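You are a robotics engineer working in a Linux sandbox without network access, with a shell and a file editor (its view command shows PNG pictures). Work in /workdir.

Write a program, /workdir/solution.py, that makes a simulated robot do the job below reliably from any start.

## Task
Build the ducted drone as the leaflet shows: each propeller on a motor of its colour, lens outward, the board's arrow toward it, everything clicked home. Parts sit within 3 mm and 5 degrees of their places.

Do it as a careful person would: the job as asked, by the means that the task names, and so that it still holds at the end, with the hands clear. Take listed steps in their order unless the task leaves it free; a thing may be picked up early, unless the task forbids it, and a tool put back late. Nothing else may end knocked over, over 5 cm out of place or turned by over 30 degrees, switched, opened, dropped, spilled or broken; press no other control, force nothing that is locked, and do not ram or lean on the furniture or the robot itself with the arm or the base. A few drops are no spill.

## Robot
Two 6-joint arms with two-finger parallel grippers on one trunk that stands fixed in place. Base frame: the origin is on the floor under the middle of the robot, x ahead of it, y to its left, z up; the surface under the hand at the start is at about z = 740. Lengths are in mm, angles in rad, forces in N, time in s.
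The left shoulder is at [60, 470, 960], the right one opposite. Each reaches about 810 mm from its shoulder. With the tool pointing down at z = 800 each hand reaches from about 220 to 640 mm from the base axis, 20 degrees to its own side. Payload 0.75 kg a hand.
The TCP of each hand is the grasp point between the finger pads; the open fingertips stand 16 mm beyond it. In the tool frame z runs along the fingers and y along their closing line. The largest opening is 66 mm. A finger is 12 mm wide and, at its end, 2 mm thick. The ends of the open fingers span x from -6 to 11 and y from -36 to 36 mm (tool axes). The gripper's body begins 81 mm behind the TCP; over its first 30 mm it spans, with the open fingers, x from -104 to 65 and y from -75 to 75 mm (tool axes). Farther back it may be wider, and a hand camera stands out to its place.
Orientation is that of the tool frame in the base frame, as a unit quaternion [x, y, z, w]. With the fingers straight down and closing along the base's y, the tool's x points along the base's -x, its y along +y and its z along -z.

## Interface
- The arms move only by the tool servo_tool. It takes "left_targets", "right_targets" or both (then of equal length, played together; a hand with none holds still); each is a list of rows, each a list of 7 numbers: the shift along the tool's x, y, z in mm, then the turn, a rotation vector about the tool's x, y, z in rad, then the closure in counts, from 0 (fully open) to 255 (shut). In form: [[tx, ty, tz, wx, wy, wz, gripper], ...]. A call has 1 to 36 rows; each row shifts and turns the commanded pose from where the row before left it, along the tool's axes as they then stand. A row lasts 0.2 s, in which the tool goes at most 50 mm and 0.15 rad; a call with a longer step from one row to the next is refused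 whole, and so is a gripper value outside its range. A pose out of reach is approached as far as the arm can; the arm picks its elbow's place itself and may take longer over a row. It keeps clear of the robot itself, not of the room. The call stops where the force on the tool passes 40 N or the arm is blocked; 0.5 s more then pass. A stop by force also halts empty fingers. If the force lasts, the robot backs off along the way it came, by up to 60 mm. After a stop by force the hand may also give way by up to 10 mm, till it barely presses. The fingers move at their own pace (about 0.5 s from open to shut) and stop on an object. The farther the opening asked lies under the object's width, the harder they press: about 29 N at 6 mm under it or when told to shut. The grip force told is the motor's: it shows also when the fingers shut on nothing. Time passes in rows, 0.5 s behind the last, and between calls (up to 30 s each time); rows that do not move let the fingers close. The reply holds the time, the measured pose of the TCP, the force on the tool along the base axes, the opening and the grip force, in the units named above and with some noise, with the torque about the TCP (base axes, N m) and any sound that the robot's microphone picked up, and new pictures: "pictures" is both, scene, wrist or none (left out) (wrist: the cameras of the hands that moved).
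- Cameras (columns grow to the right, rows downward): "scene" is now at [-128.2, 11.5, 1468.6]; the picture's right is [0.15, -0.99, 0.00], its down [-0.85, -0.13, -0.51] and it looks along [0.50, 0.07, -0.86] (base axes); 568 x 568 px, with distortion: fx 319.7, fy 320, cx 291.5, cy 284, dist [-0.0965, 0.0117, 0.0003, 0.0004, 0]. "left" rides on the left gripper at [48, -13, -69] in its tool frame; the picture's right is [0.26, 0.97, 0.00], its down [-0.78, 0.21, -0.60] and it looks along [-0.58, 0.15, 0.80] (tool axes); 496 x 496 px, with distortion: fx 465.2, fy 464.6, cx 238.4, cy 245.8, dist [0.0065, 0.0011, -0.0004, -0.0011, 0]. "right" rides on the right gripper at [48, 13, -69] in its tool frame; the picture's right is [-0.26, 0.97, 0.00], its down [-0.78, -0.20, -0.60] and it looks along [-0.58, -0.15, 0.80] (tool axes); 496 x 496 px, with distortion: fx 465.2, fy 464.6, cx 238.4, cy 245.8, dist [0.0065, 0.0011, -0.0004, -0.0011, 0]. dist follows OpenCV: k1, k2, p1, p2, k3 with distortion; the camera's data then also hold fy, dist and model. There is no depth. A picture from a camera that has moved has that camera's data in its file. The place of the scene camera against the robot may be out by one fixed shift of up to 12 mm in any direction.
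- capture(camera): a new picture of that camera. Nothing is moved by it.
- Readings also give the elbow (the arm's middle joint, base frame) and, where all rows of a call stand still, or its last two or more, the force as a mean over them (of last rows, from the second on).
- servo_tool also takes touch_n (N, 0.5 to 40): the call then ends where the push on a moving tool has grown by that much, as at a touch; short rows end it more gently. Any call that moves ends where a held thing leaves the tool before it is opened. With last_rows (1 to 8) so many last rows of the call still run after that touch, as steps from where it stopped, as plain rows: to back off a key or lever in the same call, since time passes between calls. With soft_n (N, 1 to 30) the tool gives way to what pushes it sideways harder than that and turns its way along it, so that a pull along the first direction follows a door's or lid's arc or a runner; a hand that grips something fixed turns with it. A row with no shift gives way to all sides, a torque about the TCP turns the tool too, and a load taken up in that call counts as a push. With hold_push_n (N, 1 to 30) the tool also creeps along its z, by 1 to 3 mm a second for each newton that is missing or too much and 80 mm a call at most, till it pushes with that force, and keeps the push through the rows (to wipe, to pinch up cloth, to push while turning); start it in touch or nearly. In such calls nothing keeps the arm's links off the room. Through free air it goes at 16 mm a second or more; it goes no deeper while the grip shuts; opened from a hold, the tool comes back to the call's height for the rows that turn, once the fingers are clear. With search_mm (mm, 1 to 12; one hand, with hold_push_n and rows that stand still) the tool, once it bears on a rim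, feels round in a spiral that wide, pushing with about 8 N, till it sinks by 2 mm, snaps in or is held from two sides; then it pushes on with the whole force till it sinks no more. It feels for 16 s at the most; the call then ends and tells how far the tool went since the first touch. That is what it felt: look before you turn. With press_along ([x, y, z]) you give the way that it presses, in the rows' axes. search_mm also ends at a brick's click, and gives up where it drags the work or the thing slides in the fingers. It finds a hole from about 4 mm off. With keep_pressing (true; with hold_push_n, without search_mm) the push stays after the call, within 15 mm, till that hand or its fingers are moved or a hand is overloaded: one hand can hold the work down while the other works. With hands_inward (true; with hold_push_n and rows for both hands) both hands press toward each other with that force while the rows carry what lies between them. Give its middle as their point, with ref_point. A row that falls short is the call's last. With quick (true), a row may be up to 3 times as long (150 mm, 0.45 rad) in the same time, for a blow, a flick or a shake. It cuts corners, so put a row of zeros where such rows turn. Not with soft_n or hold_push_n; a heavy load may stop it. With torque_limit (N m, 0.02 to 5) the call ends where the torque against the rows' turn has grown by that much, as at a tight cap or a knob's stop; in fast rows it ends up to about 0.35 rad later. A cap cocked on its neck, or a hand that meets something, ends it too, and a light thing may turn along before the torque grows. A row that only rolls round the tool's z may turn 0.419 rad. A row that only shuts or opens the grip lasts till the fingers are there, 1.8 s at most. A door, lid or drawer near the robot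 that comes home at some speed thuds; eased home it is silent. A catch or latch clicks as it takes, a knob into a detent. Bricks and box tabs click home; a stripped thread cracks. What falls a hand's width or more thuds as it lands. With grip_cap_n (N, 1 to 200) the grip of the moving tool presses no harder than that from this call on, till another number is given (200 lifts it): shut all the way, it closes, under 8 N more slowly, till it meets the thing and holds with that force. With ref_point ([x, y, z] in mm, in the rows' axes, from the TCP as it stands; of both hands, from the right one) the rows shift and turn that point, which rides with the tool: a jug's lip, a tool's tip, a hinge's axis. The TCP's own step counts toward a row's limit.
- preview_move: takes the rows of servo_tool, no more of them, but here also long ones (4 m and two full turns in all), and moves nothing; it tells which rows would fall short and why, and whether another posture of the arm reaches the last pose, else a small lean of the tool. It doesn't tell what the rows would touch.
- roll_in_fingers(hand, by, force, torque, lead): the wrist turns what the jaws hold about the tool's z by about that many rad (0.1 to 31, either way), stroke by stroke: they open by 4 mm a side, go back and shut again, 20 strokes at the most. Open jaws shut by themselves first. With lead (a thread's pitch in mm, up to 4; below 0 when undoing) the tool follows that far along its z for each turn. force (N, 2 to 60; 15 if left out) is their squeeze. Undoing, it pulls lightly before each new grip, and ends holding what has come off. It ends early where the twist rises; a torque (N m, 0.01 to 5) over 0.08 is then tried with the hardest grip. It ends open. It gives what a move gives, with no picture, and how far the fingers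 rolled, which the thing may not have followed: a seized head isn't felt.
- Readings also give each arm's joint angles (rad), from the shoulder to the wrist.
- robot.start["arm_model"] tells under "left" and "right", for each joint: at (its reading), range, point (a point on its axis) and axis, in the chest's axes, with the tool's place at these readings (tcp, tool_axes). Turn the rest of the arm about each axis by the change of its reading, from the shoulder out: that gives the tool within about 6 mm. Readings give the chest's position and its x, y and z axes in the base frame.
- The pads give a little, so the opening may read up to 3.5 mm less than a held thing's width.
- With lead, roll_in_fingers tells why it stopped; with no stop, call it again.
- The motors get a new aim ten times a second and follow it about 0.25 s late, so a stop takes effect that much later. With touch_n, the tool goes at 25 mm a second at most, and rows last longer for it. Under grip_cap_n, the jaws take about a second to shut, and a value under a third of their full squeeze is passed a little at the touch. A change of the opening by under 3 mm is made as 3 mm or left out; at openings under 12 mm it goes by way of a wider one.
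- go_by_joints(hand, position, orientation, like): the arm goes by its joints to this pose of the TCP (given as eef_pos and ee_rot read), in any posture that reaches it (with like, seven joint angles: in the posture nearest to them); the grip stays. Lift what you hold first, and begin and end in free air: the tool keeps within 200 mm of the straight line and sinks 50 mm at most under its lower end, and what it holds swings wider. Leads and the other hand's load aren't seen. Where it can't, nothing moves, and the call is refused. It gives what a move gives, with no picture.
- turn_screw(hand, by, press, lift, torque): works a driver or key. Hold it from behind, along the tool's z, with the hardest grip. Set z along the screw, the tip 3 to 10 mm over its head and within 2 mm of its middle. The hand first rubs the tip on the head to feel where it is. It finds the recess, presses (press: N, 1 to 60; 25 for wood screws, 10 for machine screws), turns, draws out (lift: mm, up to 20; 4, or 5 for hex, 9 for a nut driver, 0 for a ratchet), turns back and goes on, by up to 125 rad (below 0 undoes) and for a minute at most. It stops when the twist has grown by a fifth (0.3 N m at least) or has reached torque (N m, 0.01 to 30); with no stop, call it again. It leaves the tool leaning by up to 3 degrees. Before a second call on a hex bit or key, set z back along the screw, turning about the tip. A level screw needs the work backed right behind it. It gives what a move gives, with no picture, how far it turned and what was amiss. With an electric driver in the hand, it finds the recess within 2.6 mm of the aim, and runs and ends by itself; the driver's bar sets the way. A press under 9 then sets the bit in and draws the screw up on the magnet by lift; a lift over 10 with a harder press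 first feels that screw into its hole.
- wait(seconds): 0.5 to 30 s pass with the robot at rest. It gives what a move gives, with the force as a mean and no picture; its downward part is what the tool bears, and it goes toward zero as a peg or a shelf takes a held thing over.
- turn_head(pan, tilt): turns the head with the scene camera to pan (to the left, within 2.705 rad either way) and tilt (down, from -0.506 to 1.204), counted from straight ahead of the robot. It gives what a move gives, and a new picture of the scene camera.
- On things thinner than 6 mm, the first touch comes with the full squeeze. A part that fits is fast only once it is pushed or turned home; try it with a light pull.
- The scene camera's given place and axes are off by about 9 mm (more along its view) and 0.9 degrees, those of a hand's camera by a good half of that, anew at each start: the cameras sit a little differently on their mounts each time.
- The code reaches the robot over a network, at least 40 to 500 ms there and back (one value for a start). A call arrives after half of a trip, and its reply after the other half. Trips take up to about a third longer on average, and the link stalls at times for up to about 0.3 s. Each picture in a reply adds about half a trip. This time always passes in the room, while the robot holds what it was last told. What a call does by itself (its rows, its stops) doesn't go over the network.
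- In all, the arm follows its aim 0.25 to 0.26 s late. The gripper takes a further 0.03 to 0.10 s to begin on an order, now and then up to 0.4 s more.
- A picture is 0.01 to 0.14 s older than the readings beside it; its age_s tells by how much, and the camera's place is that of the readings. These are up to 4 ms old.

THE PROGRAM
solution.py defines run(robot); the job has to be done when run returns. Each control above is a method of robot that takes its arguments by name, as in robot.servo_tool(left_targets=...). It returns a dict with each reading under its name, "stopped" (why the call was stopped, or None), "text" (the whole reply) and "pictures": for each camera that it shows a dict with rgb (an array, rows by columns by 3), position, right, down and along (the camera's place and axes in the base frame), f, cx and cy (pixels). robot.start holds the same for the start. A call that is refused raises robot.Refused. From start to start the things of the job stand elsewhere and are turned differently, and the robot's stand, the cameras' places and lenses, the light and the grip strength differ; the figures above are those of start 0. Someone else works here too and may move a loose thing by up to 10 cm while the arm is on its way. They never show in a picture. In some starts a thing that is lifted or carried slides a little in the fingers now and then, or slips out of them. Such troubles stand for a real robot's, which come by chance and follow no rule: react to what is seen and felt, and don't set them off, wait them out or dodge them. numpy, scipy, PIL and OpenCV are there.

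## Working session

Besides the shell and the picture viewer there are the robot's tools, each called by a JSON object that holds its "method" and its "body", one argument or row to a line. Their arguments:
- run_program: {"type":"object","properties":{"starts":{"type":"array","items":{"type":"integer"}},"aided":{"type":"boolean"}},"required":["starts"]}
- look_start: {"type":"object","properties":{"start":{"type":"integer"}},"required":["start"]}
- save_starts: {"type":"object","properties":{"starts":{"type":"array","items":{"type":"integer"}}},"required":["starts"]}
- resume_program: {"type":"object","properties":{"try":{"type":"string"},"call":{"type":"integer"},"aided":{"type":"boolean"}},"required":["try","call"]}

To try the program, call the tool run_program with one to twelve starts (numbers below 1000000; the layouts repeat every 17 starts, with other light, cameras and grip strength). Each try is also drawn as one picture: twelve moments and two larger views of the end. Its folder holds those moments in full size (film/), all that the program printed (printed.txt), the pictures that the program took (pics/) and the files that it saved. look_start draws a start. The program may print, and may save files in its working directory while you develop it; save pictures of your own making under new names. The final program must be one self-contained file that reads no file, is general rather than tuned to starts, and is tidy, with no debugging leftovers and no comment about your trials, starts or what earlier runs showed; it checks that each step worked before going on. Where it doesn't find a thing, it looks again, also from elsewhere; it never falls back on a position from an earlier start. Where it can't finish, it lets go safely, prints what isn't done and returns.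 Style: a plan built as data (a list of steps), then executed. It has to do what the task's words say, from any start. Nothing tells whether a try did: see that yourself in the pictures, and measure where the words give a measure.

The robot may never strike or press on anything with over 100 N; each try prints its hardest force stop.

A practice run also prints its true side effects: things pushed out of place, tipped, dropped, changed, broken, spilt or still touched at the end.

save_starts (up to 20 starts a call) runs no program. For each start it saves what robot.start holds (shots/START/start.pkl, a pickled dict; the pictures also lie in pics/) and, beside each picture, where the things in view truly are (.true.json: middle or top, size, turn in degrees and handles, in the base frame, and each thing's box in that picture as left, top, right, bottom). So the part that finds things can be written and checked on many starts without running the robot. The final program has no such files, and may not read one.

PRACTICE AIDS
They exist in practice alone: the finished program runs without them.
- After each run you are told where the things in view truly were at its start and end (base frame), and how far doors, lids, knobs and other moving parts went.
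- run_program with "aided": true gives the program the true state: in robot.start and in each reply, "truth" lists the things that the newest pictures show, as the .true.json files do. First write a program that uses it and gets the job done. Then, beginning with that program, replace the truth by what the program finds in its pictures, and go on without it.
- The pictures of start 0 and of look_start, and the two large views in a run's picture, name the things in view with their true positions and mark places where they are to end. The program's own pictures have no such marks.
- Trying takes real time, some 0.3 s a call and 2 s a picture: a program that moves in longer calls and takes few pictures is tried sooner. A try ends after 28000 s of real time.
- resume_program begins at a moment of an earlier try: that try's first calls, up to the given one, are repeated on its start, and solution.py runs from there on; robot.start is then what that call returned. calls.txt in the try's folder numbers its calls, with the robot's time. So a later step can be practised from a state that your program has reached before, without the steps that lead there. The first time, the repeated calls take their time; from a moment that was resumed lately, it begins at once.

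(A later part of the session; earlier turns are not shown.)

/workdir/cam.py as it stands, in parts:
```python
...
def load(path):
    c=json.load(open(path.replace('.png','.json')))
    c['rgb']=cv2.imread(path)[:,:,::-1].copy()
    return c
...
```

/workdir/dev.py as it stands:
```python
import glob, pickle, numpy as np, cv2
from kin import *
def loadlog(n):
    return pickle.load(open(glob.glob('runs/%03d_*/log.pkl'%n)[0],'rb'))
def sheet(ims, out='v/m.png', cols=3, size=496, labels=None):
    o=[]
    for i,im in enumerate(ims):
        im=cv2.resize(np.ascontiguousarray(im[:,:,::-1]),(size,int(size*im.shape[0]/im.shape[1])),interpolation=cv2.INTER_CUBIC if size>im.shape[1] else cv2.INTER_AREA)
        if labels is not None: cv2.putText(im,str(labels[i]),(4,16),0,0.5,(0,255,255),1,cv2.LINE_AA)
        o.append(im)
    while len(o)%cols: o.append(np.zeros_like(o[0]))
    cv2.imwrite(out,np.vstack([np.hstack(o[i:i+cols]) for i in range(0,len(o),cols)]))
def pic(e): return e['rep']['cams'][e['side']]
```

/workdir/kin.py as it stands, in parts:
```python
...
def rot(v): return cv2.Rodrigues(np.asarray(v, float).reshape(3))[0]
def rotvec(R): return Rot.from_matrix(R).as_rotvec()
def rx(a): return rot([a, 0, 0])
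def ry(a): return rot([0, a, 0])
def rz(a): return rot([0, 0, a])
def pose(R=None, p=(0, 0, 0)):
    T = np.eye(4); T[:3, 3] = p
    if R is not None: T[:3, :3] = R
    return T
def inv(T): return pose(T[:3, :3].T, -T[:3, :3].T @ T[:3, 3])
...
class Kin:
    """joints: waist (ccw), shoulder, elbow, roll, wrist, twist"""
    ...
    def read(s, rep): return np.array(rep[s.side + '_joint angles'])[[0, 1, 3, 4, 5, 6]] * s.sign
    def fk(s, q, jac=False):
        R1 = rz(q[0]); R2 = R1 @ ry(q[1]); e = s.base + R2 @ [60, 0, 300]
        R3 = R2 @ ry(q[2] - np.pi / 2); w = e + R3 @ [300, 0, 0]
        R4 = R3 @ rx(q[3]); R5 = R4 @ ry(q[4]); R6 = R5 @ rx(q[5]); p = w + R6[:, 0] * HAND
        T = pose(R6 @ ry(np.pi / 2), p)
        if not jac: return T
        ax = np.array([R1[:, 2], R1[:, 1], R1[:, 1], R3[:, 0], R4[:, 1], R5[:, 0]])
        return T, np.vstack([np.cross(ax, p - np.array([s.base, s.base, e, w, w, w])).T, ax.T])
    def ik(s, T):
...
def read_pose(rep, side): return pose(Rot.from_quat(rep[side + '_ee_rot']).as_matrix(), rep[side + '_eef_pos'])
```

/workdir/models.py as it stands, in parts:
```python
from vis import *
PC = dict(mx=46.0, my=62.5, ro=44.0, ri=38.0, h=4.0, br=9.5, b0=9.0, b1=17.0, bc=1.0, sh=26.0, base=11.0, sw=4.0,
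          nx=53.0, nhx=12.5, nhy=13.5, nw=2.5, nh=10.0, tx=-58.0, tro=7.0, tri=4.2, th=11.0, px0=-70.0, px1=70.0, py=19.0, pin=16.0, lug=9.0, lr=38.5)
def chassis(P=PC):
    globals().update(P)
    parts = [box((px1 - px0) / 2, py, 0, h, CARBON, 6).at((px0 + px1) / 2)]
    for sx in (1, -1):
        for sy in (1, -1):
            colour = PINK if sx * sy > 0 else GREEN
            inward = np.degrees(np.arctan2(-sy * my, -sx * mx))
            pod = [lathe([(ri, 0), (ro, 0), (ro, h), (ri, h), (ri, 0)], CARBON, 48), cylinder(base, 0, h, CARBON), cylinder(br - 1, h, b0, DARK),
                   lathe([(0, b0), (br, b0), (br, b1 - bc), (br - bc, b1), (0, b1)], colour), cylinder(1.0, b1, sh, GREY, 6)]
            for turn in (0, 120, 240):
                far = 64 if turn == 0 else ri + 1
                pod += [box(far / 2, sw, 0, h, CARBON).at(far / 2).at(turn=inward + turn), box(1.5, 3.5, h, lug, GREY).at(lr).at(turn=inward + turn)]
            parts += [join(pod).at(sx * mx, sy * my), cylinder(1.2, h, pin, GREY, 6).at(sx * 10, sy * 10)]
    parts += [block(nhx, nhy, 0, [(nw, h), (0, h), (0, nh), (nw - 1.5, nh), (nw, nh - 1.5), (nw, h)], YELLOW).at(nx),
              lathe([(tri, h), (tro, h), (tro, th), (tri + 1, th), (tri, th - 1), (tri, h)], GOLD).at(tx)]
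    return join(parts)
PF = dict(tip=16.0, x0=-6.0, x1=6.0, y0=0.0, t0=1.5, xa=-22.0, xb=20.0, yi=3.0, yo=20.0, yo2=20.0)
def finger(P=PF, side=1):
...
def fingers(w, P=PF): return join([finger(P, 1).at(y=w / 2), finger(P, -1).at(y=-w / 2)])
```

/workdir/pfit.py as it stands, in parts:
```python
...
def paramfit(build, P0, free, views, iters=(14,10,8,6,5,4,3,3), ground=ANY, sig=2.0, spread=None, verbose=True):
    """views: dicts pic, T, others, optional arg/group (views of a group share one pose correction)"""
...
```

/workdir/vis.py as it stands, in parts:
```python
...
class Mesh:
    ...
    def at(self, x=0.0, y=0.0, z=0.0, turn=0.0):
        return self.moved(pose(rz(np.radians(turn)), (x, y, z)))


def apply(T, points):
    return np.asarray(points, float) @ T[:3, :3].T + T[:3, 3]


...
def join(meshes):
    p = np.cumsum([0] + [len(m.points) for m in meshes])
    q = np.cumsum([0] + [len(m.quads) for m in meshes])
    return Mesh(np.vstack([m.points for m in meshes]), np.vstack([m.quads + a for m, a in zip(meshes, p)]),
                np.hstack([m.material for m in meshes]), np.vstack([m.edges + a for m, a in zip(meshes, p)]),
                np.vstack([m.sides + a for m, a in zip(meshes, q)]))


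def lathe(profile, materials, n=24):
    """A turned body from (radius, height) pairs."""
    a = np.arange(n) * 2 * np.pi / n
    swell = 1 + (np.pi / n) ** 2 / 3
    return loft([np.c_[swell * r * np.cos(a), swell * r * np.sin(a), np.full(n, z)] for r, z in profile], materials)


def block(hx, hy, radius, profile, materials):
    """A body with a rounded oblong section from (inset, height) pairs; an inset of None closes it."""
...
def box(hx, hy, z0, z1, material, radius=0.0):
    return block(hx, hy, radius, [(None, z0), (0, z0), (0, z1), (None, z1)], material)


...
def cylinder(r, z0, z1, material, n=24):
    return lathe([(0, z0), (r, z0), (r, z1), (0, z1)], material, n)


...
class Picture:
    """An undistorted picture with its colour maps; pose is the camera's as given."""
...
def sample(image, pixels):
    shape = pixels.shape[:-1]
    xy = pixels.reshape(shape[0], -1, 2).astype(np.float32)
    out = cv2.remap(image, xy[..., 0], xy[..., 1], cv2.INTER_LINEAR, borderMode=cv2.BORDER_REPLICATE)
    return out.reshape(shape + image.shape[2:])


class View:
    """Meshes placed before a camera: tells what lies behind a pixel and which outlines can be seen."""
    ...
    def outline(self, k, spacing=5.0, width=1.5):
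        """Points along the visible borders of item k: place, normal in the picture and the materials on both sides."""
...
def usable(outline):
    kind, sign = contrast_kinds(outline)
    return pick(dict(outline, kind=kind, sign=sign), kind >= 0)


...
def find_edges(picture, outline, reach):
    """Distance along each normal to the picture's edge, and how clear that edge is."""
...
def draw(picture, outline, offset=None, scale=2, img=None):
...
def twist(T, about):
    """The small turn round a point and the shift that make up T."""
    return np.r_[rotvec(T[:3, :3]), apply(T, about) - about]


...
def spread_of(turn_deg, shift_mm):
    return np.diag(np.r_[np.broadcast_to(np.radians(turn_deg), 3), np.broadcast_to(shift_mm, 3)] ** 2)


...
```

View /workdir/v/m.png

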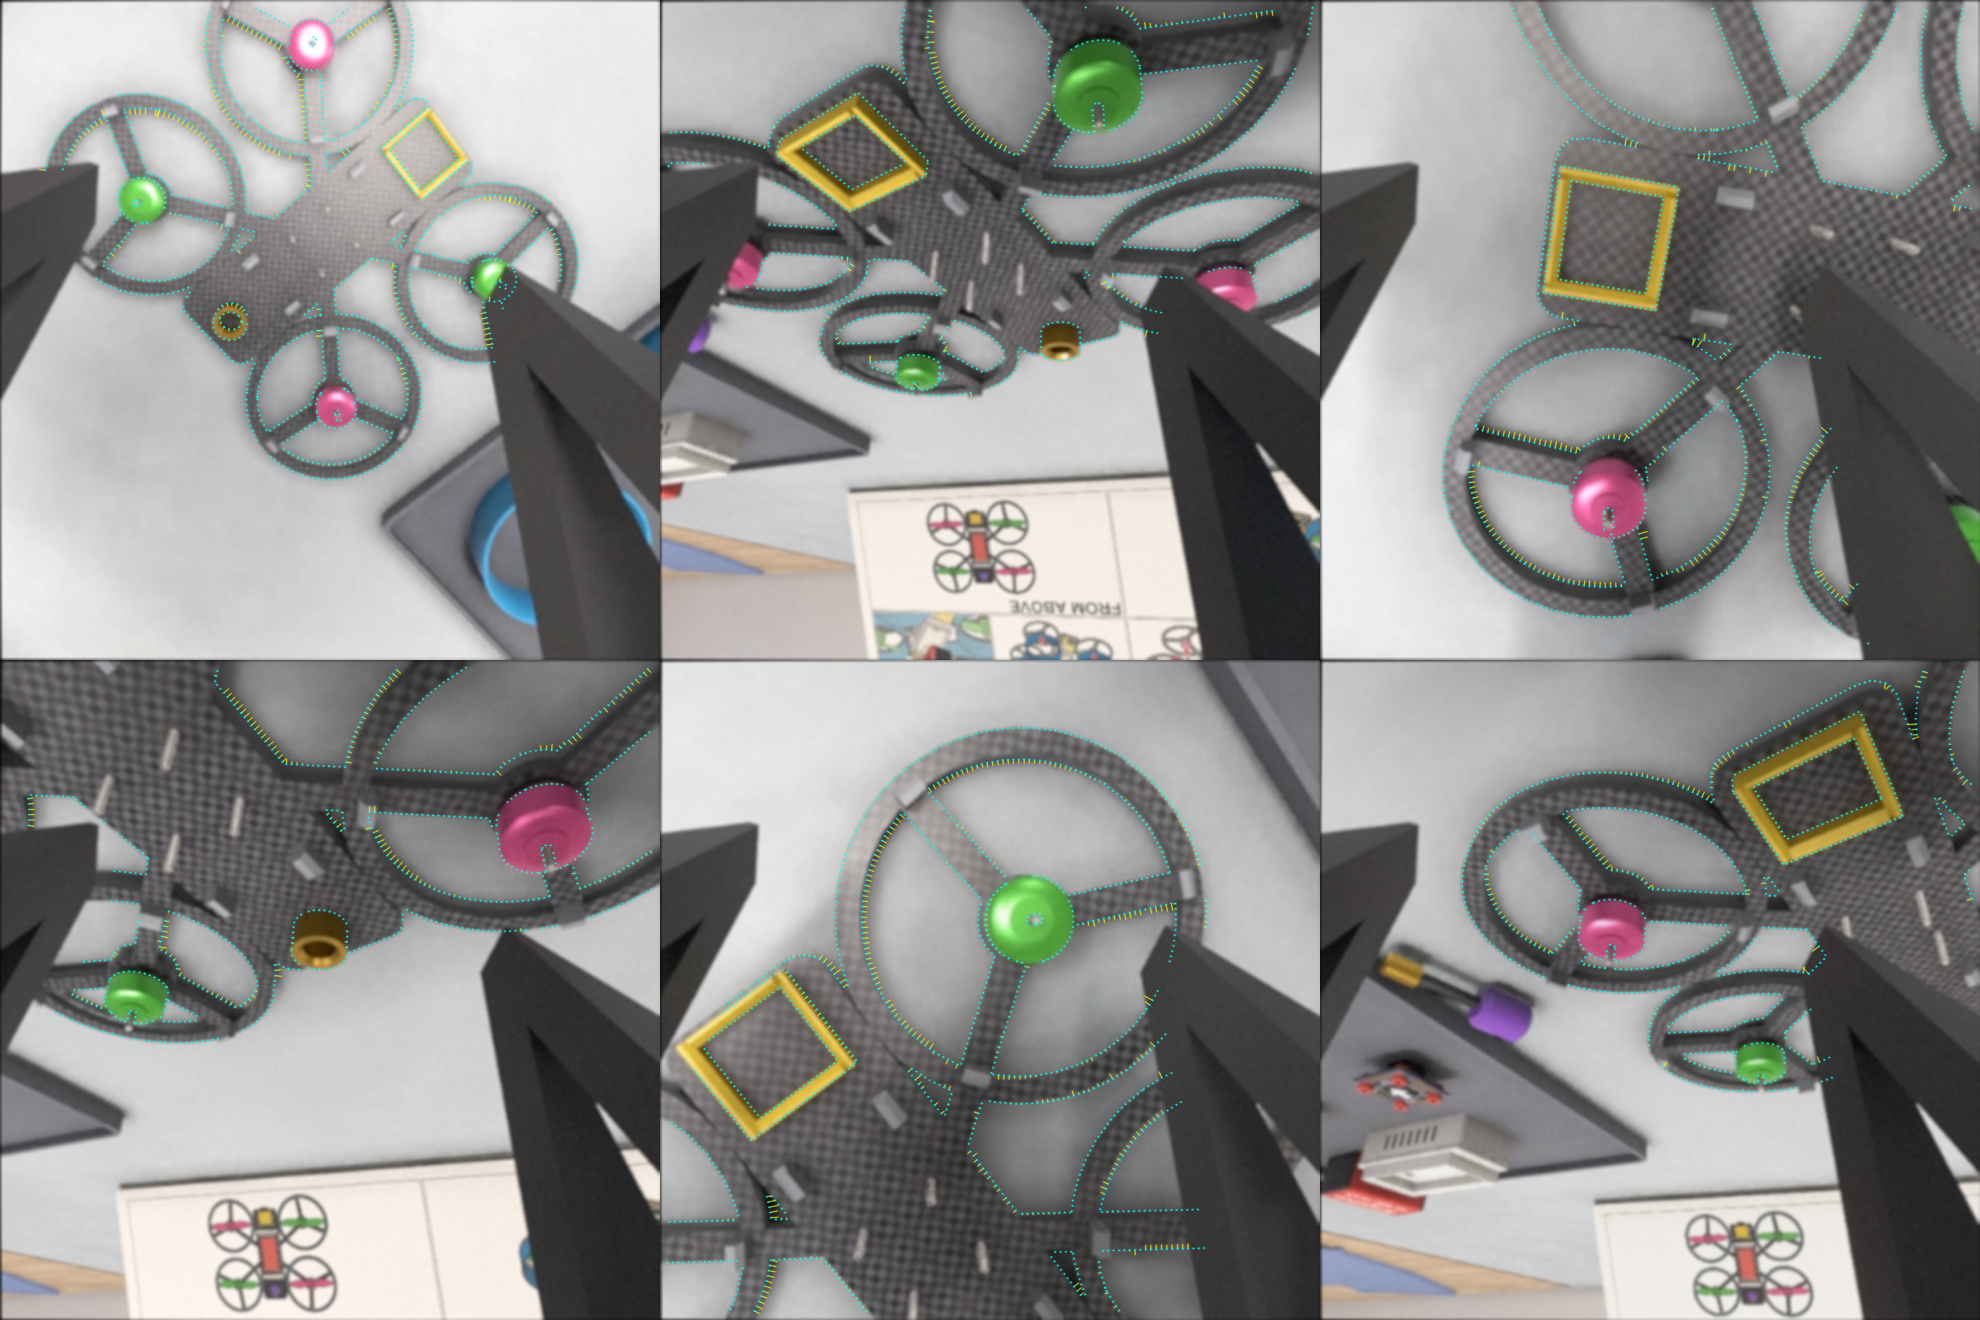

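```bash
cd /workdir; python3 - <<'EOF'
import re
s=open('models.py').read()
s=s.replace(s[s.index('PC = dict'):s.index('def chassis')],'''PC = dict(mx=47.0, my=64.0, ro=42.7, ri=36.0, h=5.0, br=9.2, b0=9.5, b1=18.5, bc=1.5, sh=26.0, base=10.5, sw=3.6, sw2=3.6, sa=120.0,
          nx=57.1, nhx=13.1, nhy=14.1, nw=2.5, nh=11.4, tx=-56.0, tro=7.5, tri=4.6, th=15.0, px0=-70.0, px1=72.0, py=21.0, pin=16.0, lug=10.0, lr=38.5, pr=5.0)
''')
s=s.replace("for turn in (0, 120, 240):","for turn in (0, sa, -sa):").replace("box(far / 2, sw, 0","box(far / 2, sw2 if turn else sw, 0").replace("0, h, CARBON, 6)","0, h, CARBON, pr)")
open('models.py','w').write(s)
EOF
cat > t3.py <<'EOF'
from pfit import *
L=loadlog(5)['log']; Ts=pickle.load(open('chassis_T2.pkl','rb')); views=[]
for i,T in Ts.items():
    T=T.copy(); T[:3,3]*=1.024
    P=Picture(pic(L[i])); views.append(dict(i=i,pic=P,T=T,others=[(fingers(62),inv(P.pose)@read_pose(L[i]['rep'],'left'))]))
free='mx ro ri h br b0 b1 bc base sw sw2 sa nx nhx nhy nw nh tx tro tri th px0 px1 py pr'.split()
P=paramfit(chassis,PC,free,views,(10,10,8,8,6,6,5,4,3,3),LIGHT)
pickle.dump({v['i']:v['T'] for v in views},open('chassis_T3.pkl','wb'))
sheet([draw(v['pic'],v['o'],v['off']) for v in views if v['i'] in (18,25)],size=800,cols=2)
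EOF
python3 t3.py
cat > t4.py <<'EOF'
from pfit import *
import models
views=[]
def toolT(rep,side,P): 
    return inv(P.pose)@read_pose(rep,side)
for s in range(17):
    d=pickle.load(open(f'shots/{s}/start.pkl','rb'))
    for side in ('left','right'):
        P=Picture(d['pictures'][side]); views.append(dict(pic=P,T=toolT(d,side,P),arg=(66.0,),group=(s,side),about=apply(toolT(d,side,P),[0,0,16])))
L=loadlog(5)['log']
for i in range(96,100):
    P=Picture(pic(L[i])); v0=[v for v in views if v['group']==(1,'right')][0]
    views.append(dict(pic=P,T=v0['T'].copy(),arg=(L[i]['rep']['right_grip_width'],),group=(1,'right'),about=v0['about']))
for v in views: v['T0']=v['T'].copy()
build=lambda P,w: fingers(w,P)
P=paramfit(build,PF,'x0 x1 y0 t0 xa xb yi yo yo2 tip'.split(),views,(40,30,30,20,20,14,10,8,6,4,3,3),ANY,sig=5,spread=spread_of(0.3,3))
X=np.array([twist(inv(v['T'])@v['T0'],np.array([48,0,-69.])) for v in views[:34]]); X[:,:3]*=57.3
print('left mean',X[0::2].mean(0),'sd',X[0::2].std(0)); print('right mean',X[1::2].mean(0),'sd',X[1::2].std(0))
sheet([draw(v['pic'],v['o'],v['off']) for v in views[:2]+views[-4:]],'v/f.png',size=500)
EOF
python3 t4.py
```

```text
mx=47.01(0.02), ro=42.64(0.02), ri=37.55(0.02), h=6.18(0.05), br=9.18(0.03), b0=9.69(0.07), b1=18.74(0.15), bc=2.20(0.17), base=10.22(0.05), sw=3.42(0.02), sw2=3.45(0.03), sa=119.90(0.07), nx=57.09(0.03), nhx=13.11(0.03), nhy=14.11(0.03), nw=2.52(0.03), nh=11.42(0.08), tx=-55.88(0.06), tro=7.49(0.05), tri=5.21(0.09), th=15.21(0.14), px0=-69.69(0.06), px1=71.77(0.07), py=20.92(0.04), pr=5.76(0.18)
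share [0.89 0.7  0.8  0.75 0.68 0.65 0.86 0.58 0.68 0.56 0.63 0.49 0.69 0.69 0.84 0.73 0.67 0.61 0.76 0.64 0.63 0.81] med 0.47596353520865503
x0=-2.45(0.15), x1=7.52(0.14), y0=-0.10(0.04), t0=1.77(0.09), xa=-21.21(0.14), xb=17.75(0.16), yi=5.06(0.05), yo=25.32(0.14), yo2=20.00(5.00), tip=18.65(0.27)
share [0.96 0.99 0.97 0.97 0.98 0.95 0.96 0.96 0.98 0.93 0.96 0.98 0.98 0.98 0.96 0.93 0.97 0.99 0.95 0.99 0.18 0.96 0.99 0.97 0.96 0.99 0.42 0.99 0.97 0.96 0.96 0.99 0.92
 0.97 1.   1.   0.93 0.72] med 0.10210947655417088
left mean [-0.11  0.02 -0.06  0.37  0.21  0.3 ] sd [0.21 0.2  0.18 3.49 2.67 6.14]
right mean [-0.01 -0.03  0.22 -0.42  0.67  1.62] sd [0.32 0.19 0.31 3.87 2.99 4.65]
```

View /workdir/v/m.png

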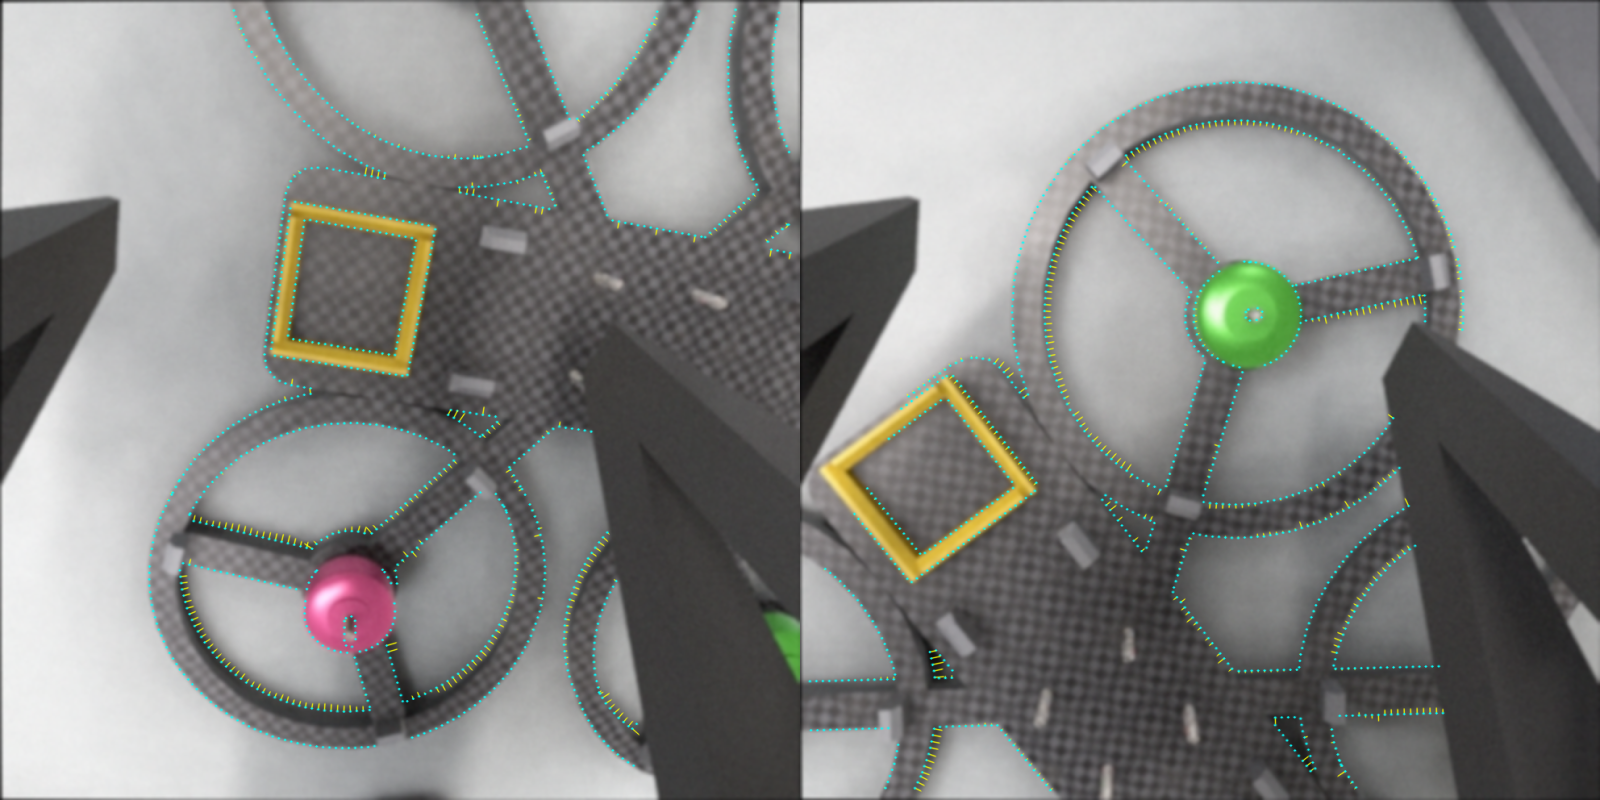

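```bash
cd /workdir; python3 - <<'EOF'
s=open('models.py').read()
s=s.replace(s[s.index('PC = dict'):s.index('def chassis')],'''PC = dict(mx=47.0, my=64.0, ro=42.7, ri=37.5, h=6.2, br=9.2, b0=9.7, b1=18.7, bc=2.0, sh=26.0, base=10.3, sw=3.5, sw2=3.5, sa=120.0,
          nx=57.1, nhx=13.1, nhy=14.1, nw=2.5, nh=11.4, tx=-56.0, tro=7.5, tri=5.0, th=15.0, px0=-70.0, px1=72.0, py=21.0, pin=16.0, lug=10.0, lr=38.5, pr=5.7, zr=2.0, zs=2.0, zp=2.0, zb=2.0)
''')
s=s.replace("py, 0, h, CARBON","py, zp, h, CARBON").replace("[(ri, 0), (ro, 0), (ro, h), (ri, h), (ri, 0)]","[(ri, zr), (ro, zr), (ro, h), (ri, h), (ri, zr)]").replace("cylinder(base, 0, h","cylinder(base, zb, h").replace("else sw, 0, h","else sw, zs, h")
s=s.replace("x0=-6.0, x1=6.0, y0=0.0, t0=1.5, xa=-22.0, xb=20.0, yi=3.0, yo=20.0, yo2=20.0","x0=-2.45, x1=7.5, y0=-0.1, t0=1.8, xa=-21.2, xb=17.75, yi=5.06, yo=25.3, yo2=20.0").replace("tip=16.0","tip=18.65")
open('models.py','w').write(s)
EOF
sed -i "s/chassis_T2.pkl','rb/chassis_T3.pkl','rb/; s/T\[:3,3\]\*=1.024/pass/; s/mx ro ri h br/mx ro ri zr zs zp zb br/; s/size=800/size=600/" t3.py; python3 t3.py
```

```text
mx=47.01(0.02), ro=42.64(0.02), ri=37.54(0.02), zr=0.08(0.06), zs=-0.07(0.07), zp=0.26(0.15), zb=-0.22(0.14), br=9.19(0.03), b0=9.71(0.07), b1=18.74(0.15), bc=2.20(0.17), base=10.19(0.05), sw=3.41(0.02), sw2=3.44(0.03), sa=119.95(0.08), nx=57.10(0.03), nhx=13.10(0.03), nhy=14.10(0.03), nw=2.51(0.03), nh=11.45(0.08), tx=-55.88(0.06), tro=7.47(0.05), tri=5.23(0.08), th=15.27(0.13), px0=-69.69(0.06), px1=71.89(0.08), py=20.92(0.04), pr=5.83(0.18)
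share [0.89 0.7  0.81 0.76 0.68 0.66 0.85 0.58 0.68 0.57 0.63 0.48 0.68 0.69 0.83 0.73 0.7  0.6  0.76 0.65 0.65 0.8 ] med 0.4664011946789516
```

```bash
cd /workdir; cat > t5.py <<'EOF'
from pfit import *
L=loadlog(5)['log']; Ts=pickle.load(open('chassis_T3.pkl','rb')); i=18
P=Picture(pic(L[i])); o=usable(View(P,[(chassis(dict(PC,zr=0,zs=0,zp=0,zb=0)),Ts[i])],LIGHT).outline(0,4)); off,cl=find_edges(P,o,3)
im=draw(P,o,off,scale=6); cv2.imwrite('v/m.png',im[300*6:470*6,85*6:285*6,::-1])
j=np.argmin(np.linalg.norm(o['pixels']-[190,437],axis=1)); print(o['pixels'][j],off[j],cl[j]); print(sample(P.rgb,(o['pixels'][j]+np.arange(-10,11)[:,None]*o['normals'][j])[None]).mean(2))
EOF
python3 t5.py
```

```text
[188.74 437.91] -2.9416236169012686 0.49563265
[[136.85 130.29 124.66 120.16 114.16 105.92  94.85  81.75  69.49  59.38  51.94  45.86  41.81  39.56  38.54  37.96  37.16  36.37  37.46  42.87  54.8 ]]
```

View /workdir/v/m.png

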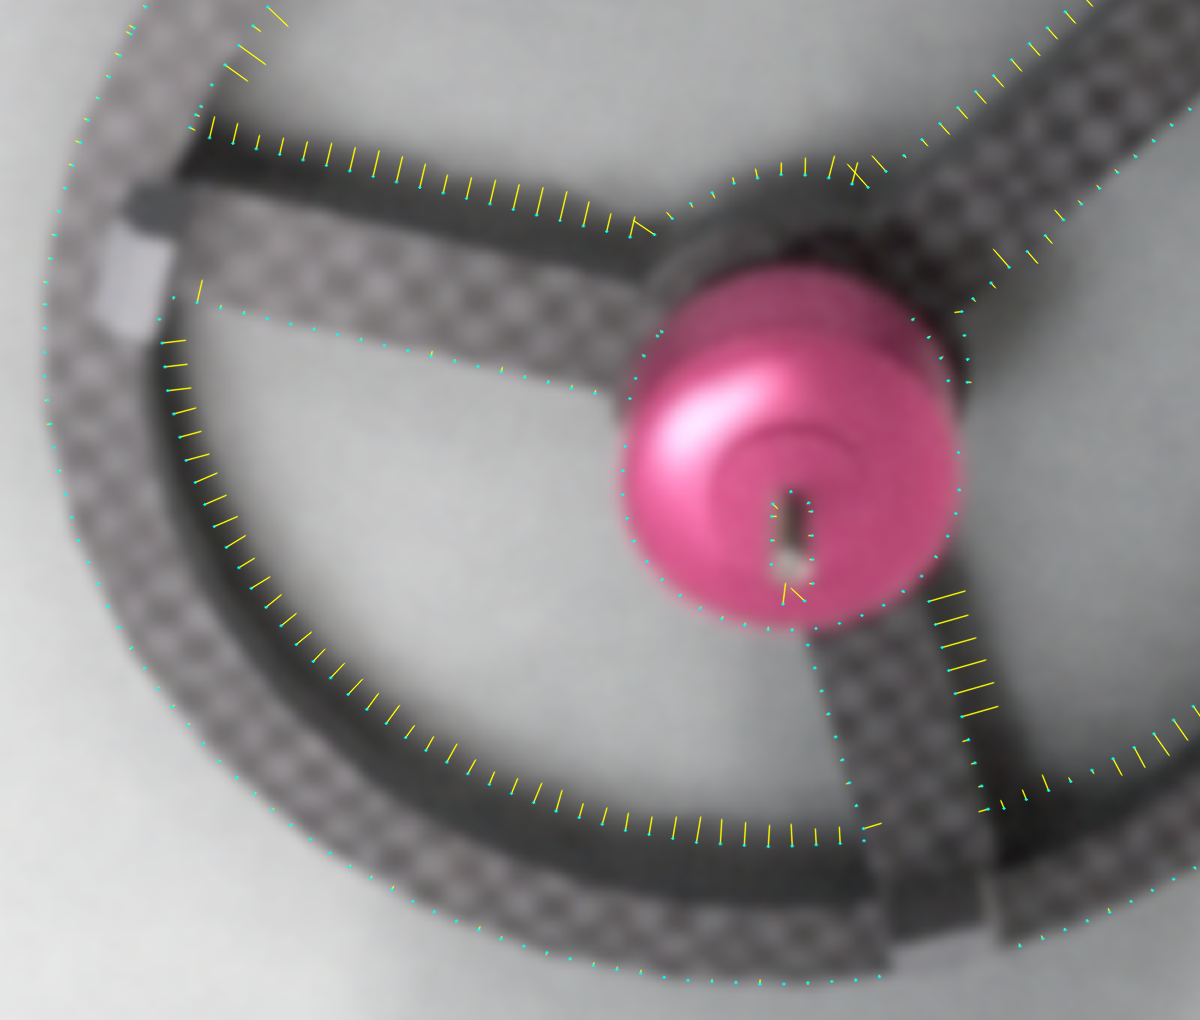

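```bash
cd /workdir; python3 - <<'EOF'
s=open('models.py').read()
s=s.replace(s[s.index('PC = dict'):s.index('PF = dict')],'''PC = dict(mx=47.0, my=64.0, ro=42.7, ri=37.5, h=4.0, br=9.2, b0=7.5, b1=16.5, bc=2.0, sh=26.0, base=10.3, sw=3.5, sa=120.0,
          nx=57.1, nhx=13.1, nhy=14.1, nw=2.5, nh=9.2, tx=-56.0, tro=7.5, tri=5.0, th=13.0, px0=-70.0, px1=72.0, py=21.0, pin=16.0, lug=10.0, lr=38.5, pr=5.7, nc=1.5, tc=1.0)
def chassis(P=PC):
    globals().update(P)
    top = [GREY, GREY, CARBON]
    parts = [box((px1 - px0) / 2, py, 0, h, top, pr).at((px0 + px1) / 2)]
    for sx in (1, -1):
        for sy in (1, -1):
            colour = PINK if sx * sy > 0 else GREEN
            inward = np.degrees(np.arctan2(-sy * my, -sx * mx))
            pod = [lathe([(ri, 0), (ro, 0), (ro, h), (ri, h), (ri, 0)], top + [GREY], 48), cylinder(base, 0, h, GREY), cylinder(br - 1, h, b0, GREY),
                   lathe([(0, b0), (br, b0), (br, b1 - bc), (br - bc, b1), (0, b1)], colour), cylinder(1.0, b1, sh, GREY, 6)]
            for turn in (0, sa, -sa):
                far = 64 if turn == 0 else ri + 1
                pod += [box(far / 2, sw, 0, h, top).at(far / 2).at(turn=inward + turn), box(1.5, 3.5, h, lug, GREY).at(lr).at(turn=inward + turn)]
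            parts += [join(pod).at(sx * mx, sy * my), cylinder(1.2, h, pin, GREY, 6).at(sx * 10, sy * 10)]
    parts += [block(nhx, nhy, 0, [(nw, h), (0, h), (0, nh), (nw - nc, nh), (nw, nh - nc), (nw, h)], YELLOW).at(nx),
              lathe([(tri - tc, h), (tro, h), (tro, th), (tri, th), (tri - tc, th - tc), (tri - tc, h)], GOLD).at(tx)]
    return join(parts)
''')
open('models.py','w').write(s)
EOF
cat > t3.py <<'EOF'
from pfit import *
L=loadlog(5)['log']; Ts=pickle.load(open('chassis_T3.pkl','rb')); views=[]
for i,T in Ts.items():
    T=T@pose(None,(0,0,2.2))
    P=Picture(pic(L[i])); views.append(dict(i=i,pic=P,T=T,others=[(fingers(60),inv(P.pose)@read_pose(L[i]['rep'],'left'))]))
free='mx ro ri br b0 b1 bc sw nx nhx nhy nw nh nc tc tx tro tri th px0 px1 py pr'.split()
P=paramfit(chassis,PC,free,views,(6,5,4,3,3,3),LIGHT)
pickle.dump({v['i']:v['T'] for v in views},open('chassis_T4.pkl','wb'))
for v in views:
    W=v['pic'].pose@v['T']; print(v['i'],L[v['i']]['tag'][1:],W[:3,3],np.degrees(rotvec(W[:3,:3]@rz(np.radians(-178)))))
EOF
python3 t3.py
cat > t6.py <<'EOF'
from pfit import *
from scipy.optimize import least_squares
D=loadlog(5); L=D['log']; Ts=pickle.load(open('chassis_T4.pkl','rb')); k=Kin(D['start'],'left')
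c=D['start']['pictures']['left']; X0=inv(k.fk(np.array(D['start']['arm_model']['left']['at'])[[0,1,3,4,5,6]]*k.sign))@Picture(c).pose
obs=[]
for i,T in Ts.items():
    P=Picture(pic(L[i])); q=k.ik(P.pose@inv(X0)); qprev=k.read(L[i-1]['rep']); obs.append((q,T,np.sign(q-qprev)*np.clip(abs(q-qprev)/0.02,0,1),k.read(L[i]['rep'])))
print('q check',np.abs(np.array([o[0]-o[3] for o in obs])).max(0))
def grav(q):
    R1=ry(q[1]); e=R1@[60,0,300]; R3=R1@ry(q[2]-np.pi/2); w=R3@[300,0,0]; R5=R3@rx(q[3])@ry(q[4]); h=R5@[100,0,0]
    g=np.array([0,0,-1.]); m=np.cross(h,g)
    return np.array([0,(e[0]*2.5+w[0]*1.6+h[0])/1000,(w[0]*1.6+h[0])/600,m@R3[:,0]/100,m@(R3@rx(q[3]))[:,1]/100,0])
def res(x,mode):
    W=pose(rz(np.radians(178)+x[0]),np.array([432,104,740])+x[1:4]); X=X0@pose(rot(x[4:7]),x[7:10]); out=[]
    for q,T,d,_ in obs:
        qq=q+x[10:16]+(x[16:22]*grav(q) if mode>0 else 0)+(x[22:28]*d if mode>1 else 0)+(x[28:34]*np.tanh(grav(q)*20) if mode>2 else 0)
        E=twist(inv(k.fk(qq)@X)@W@inv(T),np.array([0,0,150.])); out+=list(E*[300,300,300,1,1,1])
    return np.r_[out,x[0]*50,x[1:4]/[.5,.5,.3],x[4:7]/0.01*.5,x[7:10]/4*.5,x[10:]/0.05*.5]
for mode in range(4):
    s=least_squares(res,np.zeros(34),args=(mode,),x_scale='jac'); r=s.fun[:6*len(obs)].reshape(-1,6)
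    print(mode,'rms',r.std(0)*[.19,.19,.19,1,1,1],'X',np.degrees(s.x[4:7]),s.x[7:10]); print(np.degrees(s.x[10:]).reshape(4,6)[:mode+1])
EOF
python3 t6.py
```

```text
mx=47.01(0.02), ro=42.82(0.02), ri=37.41(0.02), br=9.20(0.03), b0=7.66(0.06), b1=16.78(0.14), bc=2.19(0.16), sw=3.57(0.02), nx=57.00(0.03), nhx=13.12(0.03), nhy=14.12(0.03), nw=2.51(0.03), nh=9.30(0.09), nc=1.32(0.12), tc=1.05(0.45), tx=-56.04(0.06), tro=7.52(0.05), tri=6.20(0.37), th=13.10(0.14), px0=-69.95(0.06), px1=72.00(0.06), py=20.98(0.04), pr=5.91(0.18)
share [0.91 0.74 0.91 0.9  0.85 0.87 0.93 0.79 0.8  0.78 0.61 0.7  0.66 0.76 0.88 0.88 0.76 0.76 0.93 0.83 0.91 0.92] med 0.2123926520608116
2 (-45, 0, 330) [440.14 108.83 740.7 ] [0.06 0.08 6.55]
4 (40, -20, 280) [429.75 107.4  740.06] [1.56 1.06 6.44]
5 (40, 0, 200) [433.82 105.18 740.89] [-0.23 -0.69  6.5 ]
6 (0, 0, 200) [435.77 104.25 740.58] [-0.28 -0.32  6.42]
7 (0, 0, 140) [435.69 101.55 740.71] [-0.34 -0.27  6.38]
8 (-45, 0, 140) [435.45  99.93 740.41] [ 0.05 -0.05  6.37]
9 (-45, 25, 200) [435.56  99.8  741.98] [-2.1   2.06  5.4 ]
10 (-90, 0, 140) [433.25  98.67 740.59] [0.42 0.13 6.24]
11 (-90, 0, 240) [438.05 101.61 739.9 ] [0.56 0.03 6.44]
12 (-135, 0, 160) [431.51  99.56 740.31] [ 0.63 -0.25  6.43]
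13 (-135, -25, 260) [438.51  98.96 741.83] [-1.34 -2.21  6.05]
15 (-180, 0, 150) [430.69 101.6  740.33] [ 0.65 -0.66  6.43]
16 (-180, -30, 240) [434.61  96.56 741.35] [-2.93 -0.4   5.65]
18 (-90, -20, 110) [432.79 104.77 742.24] [ 0.34 -2.25  6.3 ]
20 (-20, 20, 110) [435.44 104.35 741.83] [-2.46  0.77  5.7 ]
22 (-45, 20, 110) [435.24  93.92 743.04] [-1.63  1.71  5.7 ]
24 (0, -10, 110) [435.72  96.23 739.4 ] [ 1.08 -0.21  6.61]
25 (-45, -30, 110) [439.   106.54 739.18] [ 2.53 -2.42  5.68]
27 (30, 0, 110) [441.14 108.83 741.66] [-0.32 -0.53  6.31]
29 (-20, 0, 110) [441.95  96.24 740.99] [-0.06  0.15  6.35]
31 (-90, 10, 110) [438.96  94.47 740.66] [0.52 1.24 6.17]
33 (-45, 20, 110) [428.99 102.66 738.97] [-1.79  1.69  5.75]
q check [0.   0.01 0.01 0.   0.   0.  ]
0 rms [0.1  0.08 0.06 0.42 0.4  0.32] X [-0.29  0.21  0.43] [ 2.52 -2.41 -2.12]
[[ 0.32 -0.16  0.53 -0.45 -0.19  6.52]]
1 rms [0.11 0.07 0.06 0.42 0.38 0.31] X [-0.29  0.21  0.43] [ 2.53 -2.59 -1.84]
[[ 0.31 -0.24  0.53 -0.44 -0.15  6.52]
 [-0.    0.05 -0.03  0.05  0.22  0.  ]]
2 rms [0.1  0.07 0.05 0.4  0.39 0.27] X [-0.29  0.21  0.42] [ 2.53 -2.65 -1.72]
[[ 0.31 -0.32  0.61 -0.44 -0.13  6.51]
 [ 0.    0.11 -0.12  0.03  0.27 -0.  ]
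 [ 0.01 -0.02 -0.02 -0.01  0.01 -0.01]]
3 rms [0.11 0.07 0.05 0.4  0.38 0.27] X [-0.29  0.21  0.43] [ 2.53 -2.66 -1.73]
[[ 0.31 -0.16  0.3  -0.44 -0.13  6.5 ]
 [-0.    0.12 -0.11  0.08  0.22 -0.  ]
 [ 0.01 -0.02 -0.02 -0.01  0.01 -0.01]
 [ 0.   -0.16  0.3  -0.02  0.02  0.  ]]
```

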